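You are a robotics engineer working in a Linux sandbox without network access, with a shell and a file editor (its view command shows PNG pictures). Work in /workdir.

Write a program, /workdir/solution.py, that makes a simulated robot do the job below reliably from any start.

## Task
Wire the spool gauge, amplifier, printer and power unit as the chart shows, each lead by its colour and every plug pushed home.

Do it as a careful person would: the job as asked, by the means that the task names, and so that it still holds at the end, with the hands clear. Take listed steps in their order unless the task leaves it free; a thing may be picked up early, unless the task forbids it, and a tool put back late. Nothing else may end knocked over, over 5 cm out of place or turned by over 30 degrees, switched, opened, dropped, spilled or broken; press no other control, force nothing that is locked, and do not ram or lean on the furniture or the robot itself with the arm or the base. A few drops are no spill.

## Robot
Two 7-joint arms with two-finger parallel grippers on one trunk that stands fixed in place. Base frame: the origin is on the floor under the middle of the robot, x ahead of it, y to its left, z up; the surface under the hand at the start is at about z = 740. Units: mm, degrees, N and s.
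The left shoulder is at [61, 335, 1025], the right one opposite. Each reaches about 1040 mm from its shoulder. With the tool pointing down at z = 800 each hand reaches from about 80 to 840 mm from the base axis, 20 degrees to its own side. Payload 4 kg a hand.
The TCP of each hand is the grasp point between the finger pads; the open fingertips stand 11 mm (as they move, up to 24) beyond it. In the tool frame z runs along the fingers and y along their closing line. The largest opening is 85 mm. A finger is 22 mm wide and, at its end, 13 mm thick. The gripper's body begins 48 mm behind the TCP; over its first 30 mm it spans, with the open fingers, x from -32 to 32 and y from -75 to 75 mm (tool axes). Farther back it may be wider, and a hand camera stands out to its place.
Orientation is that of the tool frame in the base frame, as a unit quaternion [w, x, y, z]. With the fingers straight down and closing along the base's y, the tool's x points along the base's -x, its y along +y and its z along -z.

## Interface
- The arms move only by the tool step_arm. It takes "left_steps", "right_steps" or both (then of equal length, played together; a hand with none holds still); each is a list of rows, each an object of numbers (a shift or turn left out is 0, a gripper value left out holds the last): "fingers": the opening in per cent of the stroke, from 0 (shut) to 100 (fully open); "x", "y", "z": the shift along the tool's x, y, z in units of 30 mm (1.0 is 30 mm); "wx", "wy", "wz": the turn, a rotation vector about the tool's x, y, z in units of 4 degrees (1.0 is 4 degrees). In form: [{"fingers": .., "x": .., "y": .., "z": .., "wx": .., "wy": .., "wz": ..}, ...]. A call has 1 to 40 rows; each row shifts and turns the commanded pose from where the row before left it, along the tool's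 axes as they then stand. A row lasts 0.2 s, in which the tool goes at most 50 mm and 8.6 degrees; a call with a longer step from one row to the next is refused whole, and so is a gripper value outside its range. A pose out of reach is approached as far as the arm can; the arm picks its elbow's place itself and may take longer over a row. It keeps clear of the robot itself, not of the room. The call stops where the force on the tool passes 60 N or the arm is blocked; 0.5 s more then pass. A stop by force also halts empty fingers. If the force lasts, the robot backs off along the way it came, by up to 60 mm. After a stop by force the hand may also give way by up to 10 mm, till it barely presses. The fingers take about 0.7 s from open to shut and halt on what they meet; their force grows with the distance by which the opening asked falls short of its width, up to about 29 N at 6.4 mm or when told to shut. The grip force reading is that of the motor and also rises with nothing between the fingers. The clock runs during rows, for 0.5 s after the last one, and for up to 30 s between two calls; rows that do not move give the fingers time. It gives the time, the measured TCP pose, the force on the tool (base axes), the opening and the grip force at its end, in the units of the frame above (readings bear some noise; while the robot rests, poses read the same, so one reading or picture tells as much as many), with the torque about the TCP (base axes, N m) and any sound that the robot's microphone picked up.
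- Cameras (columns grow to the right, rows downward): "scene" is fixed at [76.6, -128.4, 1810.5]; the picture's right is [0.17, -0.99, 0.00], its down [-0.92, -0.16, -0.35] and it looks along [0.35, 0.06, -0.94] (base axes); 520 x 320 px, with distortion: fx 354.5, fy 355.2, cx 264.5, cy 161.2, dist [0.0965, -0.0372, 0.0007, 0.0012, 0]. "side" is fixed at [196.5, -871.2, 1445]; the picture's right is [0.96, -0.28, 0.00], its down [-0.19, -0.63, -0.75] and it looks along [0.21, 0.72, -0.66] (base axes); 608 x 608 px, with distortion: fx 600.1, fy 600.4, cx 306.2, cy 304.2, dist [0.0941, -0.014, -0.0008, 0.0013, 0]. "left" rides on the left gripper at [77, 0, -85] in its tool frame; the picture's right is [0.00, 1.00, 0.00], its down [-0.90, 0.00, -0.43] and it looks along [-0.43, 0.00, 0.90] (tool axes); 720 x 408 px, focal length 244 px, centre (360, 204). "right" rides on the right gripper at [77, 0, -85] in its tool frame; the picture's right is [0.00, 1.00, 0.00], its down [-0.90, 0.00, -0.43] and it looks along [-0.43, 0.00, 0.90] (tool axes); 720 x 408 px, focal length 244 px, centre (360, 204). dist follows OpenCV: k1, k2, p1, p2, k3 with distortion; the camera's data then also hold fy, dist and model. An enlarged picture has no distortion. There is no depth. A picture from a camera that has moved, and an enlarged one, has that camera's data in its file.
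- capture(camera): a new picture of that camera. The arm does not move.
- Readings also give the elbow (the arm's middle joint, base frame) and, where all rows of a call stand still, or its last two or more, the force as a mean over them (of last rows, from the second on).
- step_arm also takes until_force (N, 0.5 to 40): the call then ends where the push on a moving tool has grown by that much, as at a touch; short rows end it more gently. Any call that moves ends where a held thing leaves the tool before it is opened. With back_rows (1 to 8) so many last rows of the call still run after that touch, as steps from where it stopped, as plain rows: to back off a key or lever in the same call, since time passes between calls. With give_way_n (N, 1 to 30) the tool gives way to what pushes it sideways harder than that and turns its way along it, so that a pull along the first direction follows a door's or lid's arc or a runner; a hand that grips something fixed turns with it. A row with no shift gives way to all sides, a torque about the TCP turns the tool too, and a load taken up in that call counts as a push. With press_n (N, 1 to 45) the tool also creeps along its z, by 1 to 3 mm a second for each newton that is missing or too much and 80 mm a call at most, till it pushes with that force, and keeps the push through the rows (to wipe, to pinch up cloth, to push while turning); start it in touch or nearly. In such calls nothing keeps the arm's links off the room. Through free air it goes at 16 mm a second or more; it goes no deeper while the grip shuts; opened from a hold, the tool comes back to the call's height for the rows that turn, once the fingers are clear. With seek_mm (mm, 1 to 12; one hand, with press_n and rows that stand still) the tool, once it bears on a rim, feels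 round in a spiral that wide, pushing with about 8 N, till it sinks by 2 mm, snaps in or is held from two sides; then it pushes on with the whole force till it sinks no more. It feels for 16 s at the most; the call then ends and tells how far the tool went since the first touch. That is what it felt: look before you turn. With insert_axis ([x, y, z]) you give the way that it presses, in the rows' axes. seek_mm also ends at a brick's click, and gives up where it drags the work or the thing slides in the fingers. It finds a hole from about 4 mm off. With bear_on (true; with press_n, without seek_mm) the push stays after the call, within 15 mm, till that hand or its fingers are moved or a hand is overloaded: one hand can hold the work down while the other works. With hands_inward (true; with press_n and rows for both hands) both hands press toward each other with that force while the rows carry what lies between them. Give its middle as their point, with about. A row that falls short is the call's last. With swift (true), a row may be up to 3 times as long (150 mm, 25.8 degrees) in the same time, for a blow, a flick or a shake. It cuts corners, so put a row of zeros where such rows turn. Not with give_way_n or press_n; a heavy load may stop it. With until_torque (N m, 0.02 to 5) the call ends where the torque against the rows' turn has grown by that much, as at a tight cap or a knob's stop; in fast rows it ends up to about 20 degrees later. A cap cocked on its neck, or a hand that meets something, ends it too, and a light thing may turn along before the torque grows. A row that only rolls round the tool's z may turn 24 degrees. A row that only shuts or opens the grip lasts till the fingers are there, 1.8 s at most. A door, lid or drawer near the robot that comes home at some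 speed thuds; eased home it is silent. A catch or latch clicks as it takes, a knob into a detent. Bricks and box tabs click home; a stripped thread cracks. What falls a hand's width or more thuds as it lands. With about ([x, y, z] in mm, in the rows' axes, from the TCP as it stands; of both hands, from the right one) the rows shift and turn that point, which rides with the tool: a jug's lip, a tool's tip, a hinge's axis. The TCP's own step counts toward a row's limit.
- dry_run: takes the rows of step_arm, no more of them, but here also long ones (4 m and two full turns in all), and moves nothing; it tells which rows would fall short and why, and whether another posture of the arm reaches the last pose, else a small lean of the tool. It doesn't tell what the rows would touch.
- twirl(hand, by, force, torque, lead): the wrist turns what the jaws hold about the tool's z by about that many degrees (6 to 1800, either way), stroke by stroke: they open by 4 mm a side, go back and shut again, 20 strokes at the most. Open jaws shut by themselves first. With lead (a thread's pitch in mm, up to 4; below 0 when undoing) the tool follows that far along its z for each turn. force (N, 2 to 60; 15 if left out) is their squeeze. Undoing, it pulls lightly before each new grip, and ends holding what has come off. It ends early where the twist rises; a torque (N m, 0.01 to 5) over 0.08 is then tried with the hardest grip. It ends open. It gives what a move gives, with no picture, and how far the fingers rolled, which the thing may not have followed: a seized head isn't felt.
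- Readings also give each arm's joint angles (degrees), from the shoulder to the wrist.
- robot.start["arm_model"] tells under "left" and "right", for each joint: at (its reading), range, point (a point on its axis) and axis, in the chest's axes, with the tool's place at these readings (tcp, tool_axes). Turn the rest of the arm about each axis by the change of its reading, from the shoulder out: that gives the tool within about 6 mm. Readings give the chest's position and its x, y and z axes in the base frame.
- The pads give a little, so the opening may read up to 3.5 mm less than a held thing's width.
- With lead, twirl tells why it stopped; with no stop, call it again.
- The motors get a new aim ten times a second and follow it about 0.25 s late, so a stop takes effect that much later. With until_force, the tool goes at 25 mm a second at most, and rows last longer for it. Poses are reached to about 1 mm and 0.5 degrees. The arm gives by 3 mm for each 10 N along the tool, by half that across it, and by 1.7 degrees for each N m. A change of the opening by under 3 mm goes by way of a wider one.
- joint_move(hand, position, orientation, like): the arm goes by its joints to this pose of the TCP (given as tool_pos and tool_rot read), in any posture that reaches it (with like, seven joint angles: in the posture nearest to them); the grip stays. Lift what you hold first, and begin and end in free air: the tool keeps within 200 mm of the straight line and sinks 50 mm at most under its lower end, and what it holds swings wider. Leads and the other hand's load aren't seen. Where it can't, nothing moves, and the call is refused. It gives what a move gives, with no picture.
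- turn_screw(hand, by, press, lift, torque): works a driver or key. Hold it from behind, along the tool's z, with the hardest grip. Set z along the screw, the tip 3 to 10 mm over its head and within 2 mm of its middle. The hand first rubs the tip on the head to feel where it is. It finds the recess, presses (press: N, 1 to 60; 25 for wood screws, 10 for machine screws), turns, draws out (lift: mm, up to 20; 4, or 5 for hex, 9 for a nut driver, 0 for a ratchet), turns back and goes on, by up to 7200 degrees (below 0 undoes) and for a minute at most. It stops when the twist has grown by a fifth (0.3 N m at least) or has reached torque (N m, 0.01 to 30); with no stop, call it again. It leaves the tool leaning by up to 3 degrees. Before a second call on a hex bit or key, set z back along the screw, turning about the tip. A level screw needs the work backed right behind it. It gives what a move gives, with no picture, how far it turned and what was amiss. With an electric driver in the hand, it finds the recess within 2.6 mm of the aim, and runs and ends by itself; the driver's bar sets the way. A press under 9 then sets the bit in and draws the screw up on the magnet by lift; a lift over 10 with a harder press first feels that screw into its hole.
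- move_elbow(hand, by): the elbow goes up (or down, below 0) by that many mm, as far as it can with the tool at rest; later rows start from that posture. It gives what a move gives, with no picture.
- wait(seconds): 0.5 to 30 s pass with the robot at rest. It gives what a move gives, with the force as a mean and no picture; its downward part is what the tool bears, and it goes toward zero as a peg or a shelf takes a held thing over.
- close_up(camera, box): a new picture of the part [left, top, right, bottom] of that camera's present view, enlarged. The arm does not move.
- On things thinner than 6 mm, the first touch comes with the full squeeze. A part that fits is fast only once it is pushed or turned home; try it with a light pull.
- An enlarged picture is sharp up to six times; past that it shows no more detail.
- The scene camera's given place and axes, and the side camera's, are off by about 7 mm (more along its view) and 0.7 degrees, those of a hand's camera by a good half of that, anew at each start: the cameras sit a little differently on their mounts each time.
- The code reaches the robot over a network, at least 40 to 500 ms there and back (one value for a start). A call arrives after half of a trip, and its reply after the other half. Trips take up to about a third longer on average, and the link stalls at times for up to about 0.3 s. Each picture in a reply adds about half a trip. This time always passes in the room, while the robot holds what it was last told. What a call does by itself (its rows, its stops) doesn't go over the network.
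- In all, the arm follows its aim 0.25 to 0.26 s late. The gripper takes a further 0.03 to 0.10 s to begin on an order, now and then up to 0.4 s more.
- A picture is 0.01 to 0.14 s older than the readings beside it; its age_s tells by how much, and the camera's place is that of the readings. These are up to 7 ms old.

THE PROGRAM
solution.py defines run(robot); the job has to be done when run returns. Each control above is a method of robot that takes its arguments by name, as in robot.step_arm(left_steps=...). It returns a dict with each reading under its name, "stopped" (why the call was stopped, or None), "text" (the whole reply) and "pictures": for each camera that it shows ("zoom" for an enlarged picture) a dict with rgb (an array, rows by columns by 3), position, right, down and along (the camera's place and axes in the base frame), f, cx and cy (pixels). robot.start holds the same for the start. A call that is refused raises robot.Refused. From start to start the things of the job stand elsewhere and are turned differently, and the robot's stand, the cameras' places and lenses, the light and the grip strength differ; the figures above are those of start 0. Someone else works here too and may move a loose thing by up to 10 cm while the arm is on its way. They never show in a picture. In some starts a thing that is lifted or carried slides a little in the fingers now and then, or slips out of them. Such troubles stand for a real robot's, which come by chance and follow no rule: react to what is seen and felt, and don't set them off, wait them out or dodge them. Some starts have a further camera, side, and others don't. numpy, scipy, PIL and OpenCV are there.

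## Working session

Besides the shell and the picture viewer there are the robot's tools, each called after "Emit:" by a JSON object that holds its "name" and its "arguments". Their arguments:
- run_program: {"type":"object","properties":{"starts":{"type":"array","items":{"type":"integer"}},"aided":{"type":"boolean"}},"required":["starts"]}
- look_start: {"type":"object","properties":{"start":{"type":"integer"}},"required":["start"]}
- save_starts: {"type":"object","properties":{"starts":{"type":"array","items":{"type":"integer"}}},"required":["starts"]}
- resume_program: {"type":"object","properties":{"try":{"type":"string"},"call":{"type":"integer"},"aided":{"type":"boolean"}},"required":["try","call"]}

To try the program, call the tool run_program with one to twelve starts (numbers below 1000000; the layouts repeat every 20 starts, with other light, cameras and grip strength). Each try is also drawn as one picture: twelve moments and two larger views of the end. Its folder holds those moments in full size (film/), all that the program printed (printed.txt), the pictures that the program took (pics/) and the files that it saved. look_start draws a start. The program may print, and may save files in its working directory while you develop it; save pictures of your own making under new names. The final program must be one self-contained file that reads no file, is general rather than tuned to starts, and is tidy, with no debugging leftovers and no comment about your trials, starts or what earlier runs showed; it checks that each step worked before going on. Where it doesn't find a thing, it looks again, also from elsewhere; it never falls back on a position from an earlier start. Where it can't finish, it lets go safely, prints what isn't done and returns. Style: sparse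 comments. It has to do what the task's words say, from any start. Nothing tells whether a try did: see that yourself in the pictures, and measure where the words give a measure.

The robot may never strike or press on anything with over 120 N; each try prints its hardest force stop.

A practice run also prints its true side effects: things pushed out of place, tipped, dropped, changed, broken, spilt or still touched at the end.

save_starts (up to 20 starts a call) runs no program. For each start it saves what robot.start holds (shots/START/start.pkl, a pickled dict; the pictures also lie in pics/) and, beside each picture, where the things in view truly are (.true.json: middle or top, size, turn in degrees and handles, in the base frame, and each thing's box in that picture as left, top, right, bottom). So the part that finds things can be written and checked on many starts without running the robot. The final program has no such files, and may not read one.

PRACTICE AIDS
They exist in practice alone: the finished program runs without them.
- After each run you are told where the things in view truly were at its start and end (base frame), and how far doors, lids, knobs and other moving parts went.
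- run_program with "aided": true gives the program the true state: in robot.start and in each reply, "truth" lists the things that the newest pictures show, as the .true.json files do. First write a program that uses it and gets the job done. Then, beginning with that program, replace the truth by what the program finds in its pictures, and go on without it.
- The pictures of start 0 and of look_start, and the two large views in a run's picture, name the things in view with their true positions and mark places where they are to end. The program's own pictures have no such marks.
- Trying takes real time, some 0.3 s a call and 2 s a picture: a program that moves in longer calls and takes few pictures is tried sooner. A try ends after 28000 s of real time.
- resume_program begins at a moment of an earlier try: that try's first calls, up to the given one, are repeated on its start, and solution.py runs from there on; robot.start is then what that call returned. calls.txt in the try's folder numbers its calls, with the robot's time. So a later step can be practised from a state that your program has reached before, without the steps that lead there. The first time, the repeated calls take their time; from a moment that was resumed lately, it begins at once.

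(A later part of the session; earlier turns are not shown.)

View /workdir/v/m.png

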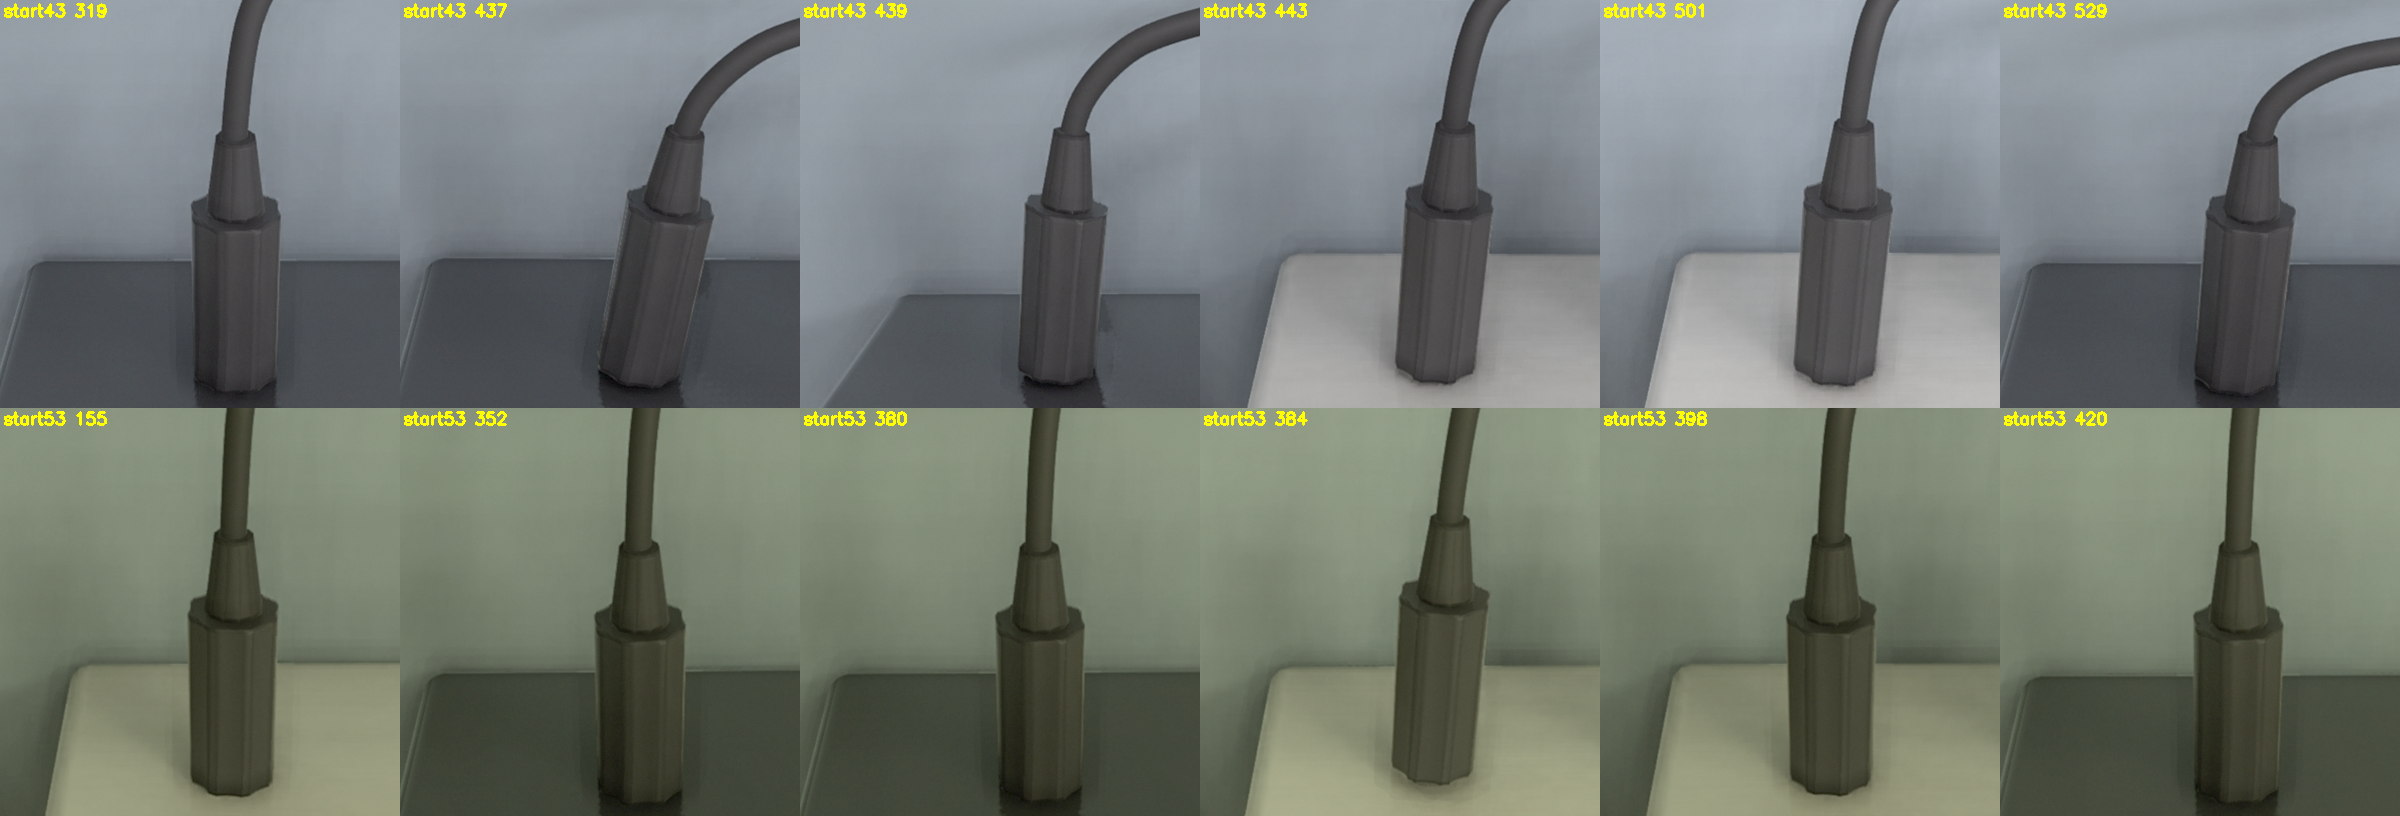

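```bash
cd /workdir && wc -l src/*.py dev/*.py && cat src/a_head.py src/b_units.py
```

```text
   105 src/a_head.py
   161 src/b_units.py
    60 src/c_chart.py
   311 src/d_plugs.py
   199 src/e_arms.py
   707 src/f_job.py
    59 dev/base.py
     6 dev/c1.py
     7 dev/c2.py
    30 dev/cal.py
    20 dev/cal2.py
    24 dev/close.py
    25 dev/close2.py
    24 dev/close3.py
    16 dev/coarse.py
    18 dev/dry.py
     5 dev/ed.py
    67 dev/exp1.py
   103 dev/fit1.py
    26 dev/fit2.py
    37 dev/fit3.py
    17 dev/hold.py
    23 dev/hold2.py
    27 dev/hold3.py
    18 dev/hold4.py
    21 dev/k2.py
    30 dev/k3.py
    26 dev/k4.py
    36 dev/kin.py
    26 dev/lay.py
    15 dev/layers.py
    71 dev/log.py
    22 dev/m1.py
    17 dev/m2.py
     4 dev/m3.py
     6 dev/m4.py
    10 dev/m5.py
    11 dev/m6.py
    23 dev/m7.py
    27 dev/m8.py
    14 dev/mont.py
    14 dev/moved.py
    17 dev/near.py
    16 dev/outl.py
    17 dev/picks.py
    24 dev/rl.py
     9 dev/rl2.py
    21 dev/top.py
    18 dev/under.py
    14 dev/zoom.py
  2604 total
"""Wires the spool gauge, amplifier, printer and power unit as the chart shows.

Units: mm, degrees, N. A heading is the turn about the vertical, from base +x.
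"""
from copy import copy
from functools import partial

import cv2
import numpy as np
from scipy import ndimage
from scipy.optimize import least_squares, linear_sum_assignment
from scipy.spatial.transform import Rotation

UP = np.array([0.0, 0.0, 1.0])
SIDES = {"left": 1, "right": -1}
ROUGH_TABLE_Z = 740.0

SOCKET_HEIGHT = 40.3
SOCKET_PITCH = 48.0
UNIT_HEIGHT = 86.0
# Per unit: its sockets from left to right, and the half width of its face.
UNITS = {
    "amplifier": ({"1": "round", "2": "round", "3": "round", "4": "round",
                   "DATA": "flat", "12 V": "small"}, 152.0),
    "gauge": ({"A": "round", "B": "round", "C": "round", "D": "round"}, 99.0),
    "printer": ({"DATA": "flat"}, 50.0),
    "power unit": ({"12 V": "small"}, 41.0),
}
# Shade of the hole and of its bright rim, relative to the unit's face.
SOCKET_SHADES = {"amplifier": (-1.0, 0.0), "gauge": (-1.0, 0.7),
                 "printer": (-1.0, 0.1), "power unit": (-0.1, 1.0)}


# ---------------------------------------------------------------- geometry

def unit(v):
    v = np.asarray(v, float)
    return v / np.linalg.norm(v, axis=-1, keepdims=True)


def wrap(angle):
    return (angle + 180.0) % 360.0 - 180.0


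def ahead(heading):
    a = np.radians(heading)
    return np.stack([np.cos(a), np.sin(a), 0 * a], -1)


def frame(heading, pitch=0.0, roll=0.0):
    """Axes forward, left, up; a positive pitch lifts the forward axis."""
    return Rotation.from_euler("ZYX", [heading, -pitch, roll], degrees=True).as_matrix()


def tool_axes(heading, tilt=0.0, roll=0.0):
    """Fingers down, leaning forward by tilt, with the camera behind them."""
    return frame(heading, 0.0, roll) @ frame(0.0, tilt) @ np.diag([-1.0, 1.0, -1.0])


class View:
    """A picture with its camera; fix is a correction of the camera's mount."""

    def __init__(self, picture, fix=None):
        self.picture = picture
        self.rgb = picture["rgb"]
        self.f = picture["f"]
        self.centre = np.array([picture["cx"], picture["cy"]], float)
        axes = np.array([picture[k] for k in ("right", "down", "along")], float).T
        self.position = np.array(picture["position"], float)
        if fix is not None:
            self.position = self.position + axes @ fix[:3]
            axes = axes @ Rotation.from_rotvec(fix[3:], degrees=True).as_matrix()
        self.axes = axes

    def project(self, points):
        d = (np.asarray(points, float) - self.position) @ self.axes
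        return self.centre - 0.5 + self.f * d[..., :2] / np.maximum(d[..., 2:], 1e-3)

    def onto(self, points, z):
        """Where the lines of sight through these points reach that height."""
        rays = np.asarray(points, float) - self.position
        return self.position + rays * (z - self.position[2]) / rays[..., 2:]

    def scale(self, point):
        """Pixels to the millimetre at that point."""
        return self.f / ((point - self.position) @ self.axes[:, 2])

    def sample(self, image, points):
        uv = np.clip(self.project(points), -9, 9999).astype(np.float32)
        return cv2.remap(image, uv[..., 0], uv[..., 1], cv2.INTER_LINEAR,
                         borderMode=cv2.BORDER_REPLICATE)

    def shows(self, points, margin=1):
        uv = self.project(points)
        size = np.array(self.rgb.shape[1::-1])
        return np.all((uv >= margin) & (uv < size - 1 - margin), -1)

    def clear(self, points):
        """In the picture, and beside or above where the fingers can be."""
        d = (np.asarray(points, float) - self.position) @ self.axes
        u, v = np.abs(d[..., 0]), d[..., 1]
        depth = d[..., 2]
        free = (v < 0.1 * depth) | ((u > 0.72 * depth) & (v < 0.42 * depth))
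        return self.shows(points) & free


# ------------------------------------------------------------------- units

def socket_offsets(name):
    labels = list(UNITS[name][0])
    return {s: SOCKET_PITCH * ((len(labels) - 1) / 2 - i) for i, s in enumerate(labels)}


class Station:
    """The units, each with the middle of its row of sockets, and the row's heading."""

    def __init__(self, middles, heading):
        self.middles, self.heading = middles, heading
        self.axes = frame(heading)
        self.table_z = middles["amplifier"][2] - SOCKET_HEIGHT
        self.outline = None
        self.taken = set()

    def socket(self, name, label):
        return self.middles[name] + self.axes[:, 1] * socket_offsets(name)[label]

    def world(self, local):
        """From axes at the amplifier's middle, on the table."""
        origin = self.middles["amplifier"] - UP * SOCKET_HEIGHT
        return origin + np.asarray(local, float) @ self.axes.T

    def local(self, points):
        return (np.asarray(points, float) - self.world([0, 0, 0])) @ self.axes

    def on_table(self, points, margin):
        near, right, left = self.outline
        x, y, _ = np.moveaxis(self.local(points), -1, 0)
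        return (x > near + margin) & (y > right + margin) & (y < left - margin)

    def clearance(self, points):
        """Distance of points from the nearest unit or plug in a socket."""
        p = self.local(points)
        out = np.full(p.shape[:-1], np.inf)
        for name, middle in self.middles.items():
            m = self.local(middle)
            top = UNIT_HEIGHT + np.clip(p[..., 0] - m[0] - 15, 0, 70)
            gaps = np.stack([m[0] - p[..., 0], np.abs(p[..., 1] - m[1]) - UNITS[name][1],
                             p[..., 2] - top], -1)
            outside = np.linalg.norm(np.maximum(gaps, 0), axis=-1)
            out = np.minimum(out, outside + np.minimum(gaps.max(-1), 0))
        for key in self.taken:
            off = p - self.local(self.socket(*key))
            off[..., 0] -= np.clip(off[..., 0], -36, 0)
            out = np.minimum(out, np.linalg.norm(off, axis=-1) - 8)
        return out


def find_amplifier(view):
    """Looks for six evenly spaced dark holes in a light face."""
    red = view.rgb[..., 0].astype(np.float32)
    step = 2.0
    x, y = np.meshgrid(np.arange(420, 820, step), np.arange(-650, 500, step), indexing="ij")
    grid = np.stack([x, y, np.full_like(x, ROUGH_TABLE_Z + SOCKET_HEIGHT)], -1)
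    around = np.min([view.sample(red, grid + [0, 13 * np.cos(a), 13 * np.sin(a)])
                     for a in np.arange(8) * np.pi / 4], 0)
    hole = np.clip((around - view.sample(red, grid)) / np.median(red), 0, 0.5)
    hole = cv2.dilate(hole * view.shows(grid), np.ones((3, 3)))
    best = (0.0, None)
    for heading in np.arange(-12, 12.1, 1.5):
        row = [ndimage.shift(hole, np.round(-offset * frame(heading)[:2, 1] / step), order=0)
               for offset in socket_offsets("amplifier").values()]
        score = cv2.GaussianBlur((np.mean(row, 0) + np.min(row, 0)) / 2, (0, 0), 1)
        if score.max() > best[0]:
            middle = grid[np.unravel_index(score.argmax(), score.shape)]
            best = (score.max(), Station({"amplifier": middle}, heading))
    return best[1] if best[0] > 0.15 else None


def socket_template(name, label, step):
    y, z = np.meshgrid(*[np.arange(-11, 11.01, step)] * 2)
    outside = {"round": np.hypot(y, z) - 4.6, "small": np.hypot(y, z) - 3.4,
               "flat": np.maximum(np.abs(y) - 6.9, np.abs(z) - 2.95)}[UNITS[name][0][label]]
    hole, rim = SOCKET_SHADES[name]
    within = [np.clip(0.5 - (outside - d) / step, 0, 1) for d in (0.0, 0.7)]
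    shades = hole * within[0] + rim * (within[1] - within[0])
    return cv2.GaussianBlur(shades.astype(np.float32), (0, 0), 0.45 / step)


def socket_scores(view, name, label, middle, heading, half_width, half_height, step):
    """How well each point of the face around middle looks like that socket."""
    y, z = np.meshgrid(np.arange(-half_width - 11, half_width + 11.01, step),
                       np.arange(-half_height - 11, half_height + 11.01, step))
    grid = middle + y[..., None] * frame(heading)[:, 1] + z[..., None] * UP
    face = view.sample(view.rgb.max(2).astype(np.float32), grid)
    score = cv2.matchTemplate(face, socket_template(name, label, step), cv2.TM_CCOEFF_NORMED)
    edge = round(11 / step)
    seen = cv2.erode(view.clear(grid).astype(np.uint8), np.ones((edge + 1, edge + 1)))
    inner = np.s_[edge:edge + score.shape[0], edge:edge + score.shape[1]]
    return score * seen[inner], grid[inner]


def find_unit(views, station, name):
    """Looks along the row, beside the units already known, for this unit's sockets."""
    step, best = 0.5, (0.55, None)
    offsets = socket_offsets(name)
    for view in views:
        score, grid = socket_scores(view, name, next(iter(offsets)), station.middles["amplifier"],
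                                    station.heading, 600, 14, step)
        score = cv2.dilate(score, np.ones((7, 9)))
        score = np.mean([np.roll(score, -round(o / step), 1) for o in offsets.values()], 0)
        for other, middle in station.middles.items():
            gap = np.abs((grid - middle) @ station.axes[:, 1])
            score[gap < UNITS[name][1] + UNITS[other][1] - 10] = 0
        if score.max() > best[0]:
            point = grid[score >= score.max() - 1e-6].mean(0)
            best = (score.max(), view.onto(point, station.middles["amplifier"][2]))
    return best[1]


def measure_socket(view, station, name, label, reach):
    """The socket's pixel in this view, or None."""
    socket = station.socket(name, label)
    if not view.clear(socket) or unit(socket - view.position) @ station.axes[:, 0] < 0.38:
        return None
    score, grid = socket_scores(view, name, label, socket, station.heading, reach, reach, 0.25)
    if score.max() < (0.6 if name == "power unit" else 0.72):
        return None
    weight = np.maximum(score - (score.max() - 0.06), 0)
    if max(weight[[0, -1]].max(), weight[:, [0, -1]].max()) > 0:
        return None
    return view.project((grid * weight[..., None]).sum((0, 1)) / weight.sum())


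def calibrate(shots, station, table_z):
    """Fits the units' places and both camera mounts to the sockets in (side, picture) shots."""
    names = list(station.middles)

    def unpack(v):
        middles = {n: np.array([*v[14 + 2 * i:16 + 2 * i], v[13]]) for i, n in enumerate(names)}
        return Station(middles, v[12]), {"left": v[:6], "right": v[6:12]}

    def errors(v, marks):
        model, fixes = unpack(v)
        out = [(v - guess) / spread, model.local(list(model.middles.values()))[:, 0] / 1.0]
        for (side, picture), seen in zip(shots, marks):
            view = View(picture, fixes[side])
            for key, pixel in seen.items():
                point = model.socket(*key)
                out.append((view.project(point) - pixel) / view.scale(point) / 0.15)
        return np.concatenate(out)

    guess = np.concatenate([np.zeros(12), [station.heading, table_z + SOCKET_HEIGHT]]
                           + [station.middles[n][:2] for n in names])
    spread = np.array([3, 3, 3, 0.4, 0.4, 0.4] * 2 + [3, 0.2] + [30] * 2 * len(names))
    values = guess
    for reach, loss in [(16, "soft_l1"), (6, "soft_l1"), (3, "cauchy")]:
        model, fixes = unpack(values)
        marks = []
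        for side, picture in shots:
            view = View(picture, fixes[side])
            found = {(n, s): measure_socket(view, model, n, s, reach)
                     for n in names for s in UNITS[n][0]}
            marks.append({key: pixel for key, pixel in found.items() if pixel is not None})
        values = least_squares(errors, values, args=(marks,), loss=loss, f_scale=2.5).x
    return unpack(values)
```

```bash
cd /workdir && cat src/d_plugs.py
```

```text
# ------------------------------------------------------------------- plugs

# Per colour: log(R/G), log(B/G) and log brightness, relative to the table.
COLOURS = {"red": (1.25, -0.17, 0), "yellow": (0.3, -1.55, 0), "green": (-0.66, -0.59, 0),
           "blue": (-0.47, 0.59, 0), "white": (0.11, -0.09, 0.36), "black": (0.05, -0.03, -1.25)}
PLUG_KINDS = {"white": "flat", "black": "small"}
# Per kind: half width and half height of the body, and the length of its pin.
PLUG_SIZES = {"round": (7.7, 7.5, 11.0), "small": (6.7, 6.6, 9.0), "flat": (9.0, 6.0, 9.0),
              "on edge": (6.0, 9.0, 9.0)}
PIN_SECTIONS = {"round": (3.9, 3.9), "small": (2.6, 2.6), "flat": (5.9, 1.8), "on edge": (1.8, 5.9)}
LEAD_LENGTHS = {"round": 548.0, "small": 468.0, "flat": 468.0}
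BODY = 15.0  # half length of a plug's body; its middle is the plug's origin, x points at the pin
BOOT = 12.0
CABLE = 2.0


def kind_of(colour):
    return PLUG_KINDS.get(colour, "round")


def tones(rgb):
    r, g, b = np.moveaxis(np.log(rgb.astype(np.float32) + 8), -1, 0)
    return np.stack([r - g, b - g, (r + g + b) / 3], -1)


def likeness(tone, colour):
    """From 0 (table, or another colour) to 1, for tones relative to the table."""
    target = np.array(COLOURS[colour], np.float32)
    if colour in PLUG_KINDS:
        least, full = (0.1, 0.25) if colour == "white" else (-0.65, -1.0)
        stray = np.linalg.norm(tone[..., :2] - target[:2], axis=-1)
        return np.clip((tone[..., 2] - least) / (full - least), 0, 1) \
            * np.clip(2 - stray / 0.17, 0, 1)
    target[2] = 0
    square = target @ target
    amount = tone @ target / square
    stray = np.abs(tone[..., 0] * target[1] - tone[..., 1] * target[0]) / square
    return np.clip(2 * amount - 0.35 - 3 * np.maximum(stray - 0.2 * np.abs(amount), 0), 0, 1)


def blur(image, sigma):
    """A wide blur, worked out at a coarser scale."""
    small = cv2.resize(image, None, fx=0.25, fy=0.25, interpolation=cv2.INTER_AREA)
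    return cv2.resize(cv2.GaussianBlur(small, (0, 0), sigma / 4), image.shape[1::-1])


class Map:
    """The table from above in one view: for each cell, how much it looks like each lead."""

    def __init__(self, view, station, low, high, step):
        self.view, self.station = view, station
        self.low, self.step = np.array(low, float), step
        x, y = np.meshgrid(np.arange(low[0], high[0], step), np.arange(low[1], high[1], step),
                           indexing="ij")
        grid = station.world(np.stack([x, y, np.full_like(x, 6.0)], -1))
        on_face = station.world(np.stack([0 * y[:1], y[:1], 0 * y[:1]], -1))
        self.seen = view.clear(grid) & ((x < -5) | (station.clearance(on_face) > 45))
        if station.outline:
            self.seen &= station.on_table(grid, -2)
        own = view.sample(tones(view.rgb), grid)
        middle = self.seen & (x > -300) & (np.abs(y) < 500)
        base = np.median(own[middle][::7] if middle.sum() > 99 else own[::7, ::7].reshape(-1, 3), 0)
        self.table = base
        for _ in range(2):
            off = own - base
            bare = self.seen & (np.linalg.norm(off[..., :2], axis=-1) < 0.08) \
                & (np.abs(off[..., 2]) < 0.25)
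            weight = bare.astype(np.float32)
            base = base + blur(off * weight[..., None], 25 / step) \
                / (blur(weight, 25 / step)[..., None] + 0.02)
        self.bare = bare
        self.layers = {c: likeness(own - base, c) * self.seen for c in COLOURS}
        self.seated = np.zeros(x.shape, np.uint8)
        for key in station.taken:
            ends = station.socket(*key) - np.outer([0, 2 * BODY], station.axes[:, 0])
            a, b = np.round(self.cells(view.onto(ends, station.table_z + 6))).astype(int)
            cv2.line(self.seated, a[::-1].tolist(), b[::-1].tolist(), 1, round(26 / step))

    def cells(self, points):
        return (self.station.local(points)[..., :2] - self.low) / self.step

    def point(self, cell, height=0.0):
        return self.station.world([*(self.low + np.asarray(cell) * self.step), height])

    def at(self, layer, points):
        cells = self.cells(points).astype(np.float32)
        flat = cells.reshape(-1, cells.shape[-2] if cells.ndim > 1 else 1, 2)
        values = cv2.remap(layer.astype(np.float32, copy=False), flat[..., 1], flat[..., 0],
                           cv2.INTER_LINEAR)
        return values.reshape(cells.shape[:-1])

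    def pieces(self, colour):
        """The unbroken stretches of this lead, numbered from 1."""
        parts, _ = ndimage.label(self.layers[colour] > 0.35, np.ones((3, 3)))
        spans = [max(s.stop - s.start for s in box) for box in ndimage.find_objects(parts)]
        return parts * (np.array([0, *spans]) * self.step > 29)[parts]

    def plugs(self, colour):
        """Likely plugs of this colour, the best first."""
        layer = self.layers[colour]
        half, height, _ = PLUG_SIZES[kind_of(colour)]
        thick = cv2.GaussianBlur(layer, (0, 0), 0.7 * half / self.step)
        peaks = (thick > 0.42) & (thick == cv2.dilate(thick, np.ones((13, 13))))
        peaks &= (blur(layer, 16 / self.step) < 0.5) & (self.seated == 0)
        cells = np.argwhere(peaks)[np.argsort(-thick[peaks])[:6]]

        def patch(xs, ys):
            return np.array([(x, y, 0) for x in xs for y in ys], float)
        parts = [(patch(np.linspace(-12, 12, 7), [-0.6 * half, 0, 0.6 * half]), 0.8),
                 (patch([19, 22, 25], [-0.7 * half, 0, 0.7 * half]), -0.3),
                 (patch([30, 35, 40], [-2, 2]), -0.15),
                 (patch(np.linspace(-12, 12, 5), [-half - 5, half + 5]), -0.5),
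                 (patch([-21, -25], [-half, half]), -0.2),
                 (patch([-19, -23, -27, -32, -37], [0]), 0.25)]
        offsets = np.concatenate([p for p, _ in parts])
        weights = np.concatenate([np.full(len(p), w / len(p)) for p, w in parts])
        headings = np.arange(-180, 180, 5.0)
        turned = offsets[:, :1] * ahead(headings)[:, None] \
            + offsets[:, 1:2] * ahead(headings + 90)[:, None]
        shifts = patch(np.arange(-8, 8.1, 2), np.arange(-8, 8.1, 2))
        found = []
        for cell in cells:
            middles = self.point(cell, height) + shifts
            score = self.at(layer, middles[:, None, None] + turned) @ weights
            i, k = np.unravel_index(score.argmax(), score.shape)
            found.append(Plug(colour, middles[i], headings[k], score=score[i, k]))
        return distinct([plug for plug in found if plug.score > 0.45], 14)


def distinct(plugs, distance):
    plugs = sorted(plugs, key=lambda plug: -plug.score)
    return [a for i, a in enumerate(plugs)
            if all(np.linalg.norm(a.middle - b.middle) > distance for b in plugs[:i])]


def table_outline(maps):
    """The table's near edge and its two ends, in the station's axes."""
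    bare = np.any([m.bare for m in maps], 0)
    xs, ys = (low + maps[0].step * np.arange(n) for low, n in zip(maps[0].low, bare.shape))
    across = ndimage.median_filter(bare[:, np.abs(ys) < 450].mean(1), 21)
    along = ndimage.median_filter(bare[(xs > -280) & (xs < -40)].mean(0), 21)
    return (xs[(across < 0.3) & (xs < -150)].max(initial=xs[0]),
            ys[(along < 0.3) & (ys < 0)].max(initial=ys[0]),
            ys[(along < 0.3) & (ys > 0)].min(initial=ys[-1]))


class Plug:
    """A plug's colour and place, and how well a picture bore them out."""

    def __init__(self, colour, middle, heading, pitch=0.0, score=0.0, kind=None):
        self.colour, self.middle, self.score = colour, np.asarray(middle, float), score
        self.heading, self.pitch, self.kind = heading, pitch, kind or kind_of(colour)
        self.half, self.height, self.pin = PLUG_SIZES[self.kind]

    def at(self, local):
        return self.middle + np.asarray(local, float) @ frame(self.heading, self.pitch).T

    def parts(self):
        """Corners of the body, boot, pin and start of the cable, in the plug's axes."""
        boxy = kind_of(self.colour) == "flat"
        circle = ahead(np.arange(0, 360, 15))[:, :2]
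        section = np.sign(circle) * np.abs(circle) ** (0.2 if boxy else 1)
        size, pin = np.array([self.half, self.height]), PIN_SECTIONS[self.kind]
        edge = 1.3 if boxy else 0.5

        def part(ring, *cuts):
            return np.concatenate([np.insert(ring * r, 0, x, 1) for x, r in cuts])
        return [part(section, (-BODY, size - edge), (edge - BODY, size),
                     (BODY - edge, size), (BODY, size - edge)),
                part(circle, (-BODY - BOOT, 2.8), (-BODY, 4.3)),
                part(section, (BODY, pin), (BODY + self.pin - 1.2, pin)),
                part(circle, (-BODY - BOOT - 4, CABLE), (-BODY - BOOT, CABLE))]

    def outline(self, view, with_pin):
        """Points a millimetre apart on the silhouette, with their normals in the picture."""
        parts = self.parts()
        pixels = [view.project(self.at(p)).astype(np.float32) for p in parts]
        hulls = [cv2.convexHull(uv, returnPoints=False)[:, 0] for uv in pixels]
        mm = view.scale(self.middle)
        found = []
        for i in range(3 if with_pin else 2):
            ring = np.append(hulls[i], hulls[i][0])
            knots = np.cumsum([0, *np.linalg.norm(np.diff(pixels[i][ring], axis=0), axis=1)])
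            along = np.arange(0, knots[-1], mm)
            points = np.array([np.interp(along, knots, c) for c in parts[i][ring].T]).T
            uv = view.project(self.at(points))
            normals = unit(np.roll(uv, -1, 0) - np.roll(uv, 1, 0)) @ [[0, -1], [1, 0]]
            others = [pixels[k][hulls[k]] for k in range(4) if k != i]
            free = [all(cv2.pointPolygonTest(o, tuple(p), True) < -0.3 * mm for o in others)
                    for p in uv]
            found.append(np.hstack([points, normals])[free])
        return np.split(np.concatenate(found), [3], 1)


def fit_plug(view, table, guess, spread, with_pin=True):
    """Fits the silhouette; spread is the doubt along, across and up, in heading and in pitch."""
    mm = view.scale(guess.middle)
    tone = tones(view.rgb) - table
    image = np.dstack([tone * [2.5, 2.5, 1], likeness(tone, guess.colour)]).astype(np.float32)
    soft = cv2.GaussianBlur(image, (0, 0), 0.5 * mm), max(1, 0.7 * mm)
    sharp = cv2.GaussianBlur(image, (0, 0), max(0.7, 0.15 * mm)), max(1, 0.25 * mm)
    level = frame(guess.heading)
    forward = unit(view.project(guess.at([1, 0, 0])) - view.project(guess.middle))
    spread = np.array(spread, float)
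    random = np.random.default_rng(0)

    def changed(v):
        plug = copy(guess)
        plug.middle = guess.middle + level @ v[:3]
        plug.heading, plug.pitch = v[3:] + [guess.heading, guess.pitch]
        return plug

    def scores(changes, outline, image, reach):
        points, normals = outline
        turns = Rotation.from_euler("ZY", (changes[:, 3:] + [guess.heading, guess.pitch]) * [1, -1],
                                    degrees=True).inv().as_matrix()
        uv = view.project(guess.middle + (changes[:, :3] @ level.T)[:, None] + points @ turns)
        inner, outer = (cv2.remap(image, (uv + side * reach * normals).astype(np.float32), None,
                                  cv2.INTER_LINEAR, borderMode=cv2.BORDER_REPLICATE)
                        for side in (-1, 1))
        step = inner - outer
        edge = np.linalg.norm(step[..., :3], axis=-1)
        evidence = edge / (edge + 0.15) + 0.5 * step[..., 3] * (points[:, 0] <= BODY)
        weights = 1 + 2 * np.abs(normals @ forward)
        return evidence @ weights / weights.sum() - 0.005 * ((changes / spread) ** 2).sum(1)

    changes = random.normal(size=(3000, 5)) * spread
    seeds = []
    for v in changes[np.argsort(-scores(changes, guess.outline(view, with_pin), *soft))[:150]]:
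        if all(np.linalg.norm((v - w) / [1, 1, 1, 3, 3]) > 2.5 for w in seeds):
            seeds.append(v)
    fits = []
    for v in seeds[:3]:
        cover = np.diag(np.minimum(spread, [1.5, 1, 1.5, 3, 4]) ** 2)
        outline = changed(v).outline(view, with_pin)
        for stage in [soft] * 3 + [sharp] * 6:
            changes = random.multivariate_normal(v, cover, 200)
            best = changes[np.argsort(-scores(changes, outline, *stage))[:25]]
            cover = 0.8 * (best - v).T @ (best - v) / len(best) + 0.2 * cover
            v = best.mean(0)
        fits.append(changed(v))
        fits[-1].score = scores(v[None], outline, *sharp)[0]
    return max(fits, key=lambda plug: plug.score)


class Survey:
    """The whole table, from the maps of both hands."""

    def __init__(self, maps):
        self.maps, self.grid, self.station = maps, maps[0], maps[0].station
        self.layers = {c: np.max([m.layers[c] for m in maps], 0) for c in COLOURS}
        self.pieces = {c: [m.pieces(c) for m in maps] for c in COLOURS}

    def others(self, colour):
        return np.max([layer for c, layer in self.layers.items() if c != colour], 0)

    def plugs(self, colour):
        return distinct([plug for m in self.maps for plug in m.plugs(colour)], 22)

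    def trace(self, colour, start, heading, length):
        """Points 6 mm apart along the cable, from start on, as far as it can be followed."""
        own, others = self.layers[colour], self.others(colour)
        own = cv2.GaussianBlur(own, (0, 0), 1)
        turns = np.arange(-36, 37, 3)
        points, blind = [np.asarray(start, float)], 0
        while len(points) * 6 < length and blind < 6:
            rays = points[-1] + ahead(heading + turns)[:, None] * np.arange(4, 25, 2)[:, None]
            seen = self.grid.at(own, rays)
            score = np.maximum(seen, 0.3 * self.grid.at(others, rays)).mean(1) - 1e-4 * turns ** 2
            best = score.argmax()
            blind = blind + 1 if seen[best, :3].max() < 0.3 else 0
            heading += turns[best]
            points.append(points[-1] + 6 * ahead(heading))
            if not self.station.on_table(points[-1], -5) and self.station.on_table(points[-2], -5):
                break
        return np.array(points[:len(points) - blind])

    def trace_back(self, colour, known):
        """The cable from its farthest point in sight back toward this known end."""
        cells = np.argwhere(np.any(self.pieces[colour], 0))
        points = self.station.world(np.insert(self.grid.low + cells * self.grid.step, 2, 0, -1))
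        points = points[self.station.on_table(points, 5) & (self.station.clearance(points) > 12)]
        if not len(points):
            return points
        start = points[np.linalg.norm(points - known, axis=1).argmax()]
        return max((self.trace(colour, start, h, 420) for h in range(0, 360, 45)), key=len)

    def covers(self, upper, lower):
        """True if the one lead hides a part of the other."""
        for over, under in zip(self.pieces[upper], self.pieces[lower]):
            count, contacts = cv2.connectedComponents(
                cv2.dilate((over > 0).astype(np.uint8), np.ones((9, 9)))
                & cv2.dilate((under > 0).astype(np.uint8), np.ones((21, 21))))
            if any(len(set(under[contacts == i]) - {0}) > 1 for i in range(1, count)):
                return True
        return False

    def free_spot(self, near, colour=None, toward=None):
        """A place close to near, with room for a plug and for the fingers around it."""
        taken = self.others(colour) > 0.4
        room = ndimage.distance_transform_edt(~taken)[::4, ::4] * self.grid.step
        cells = np.stack(np.indices(room.shape), -1) * 4
        local = self.grid.low + cells * self.grid.step
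        points = self.station.world(np.insert(local, 2, 0, -1))
        score = 8 * np.minimum(room, 32) - np.linalg.norm((points - near)[..., :2], axis=-1)
        if toward is not None:
            score += 10 * np.minimum((points - near) @ toward, 0)
        score[(local[..., 0] > -95) | ~self.station.on_table(points, 45)] = -np.inf
        return points[np.unravel_index(score.argmax(), score.shape)]
```

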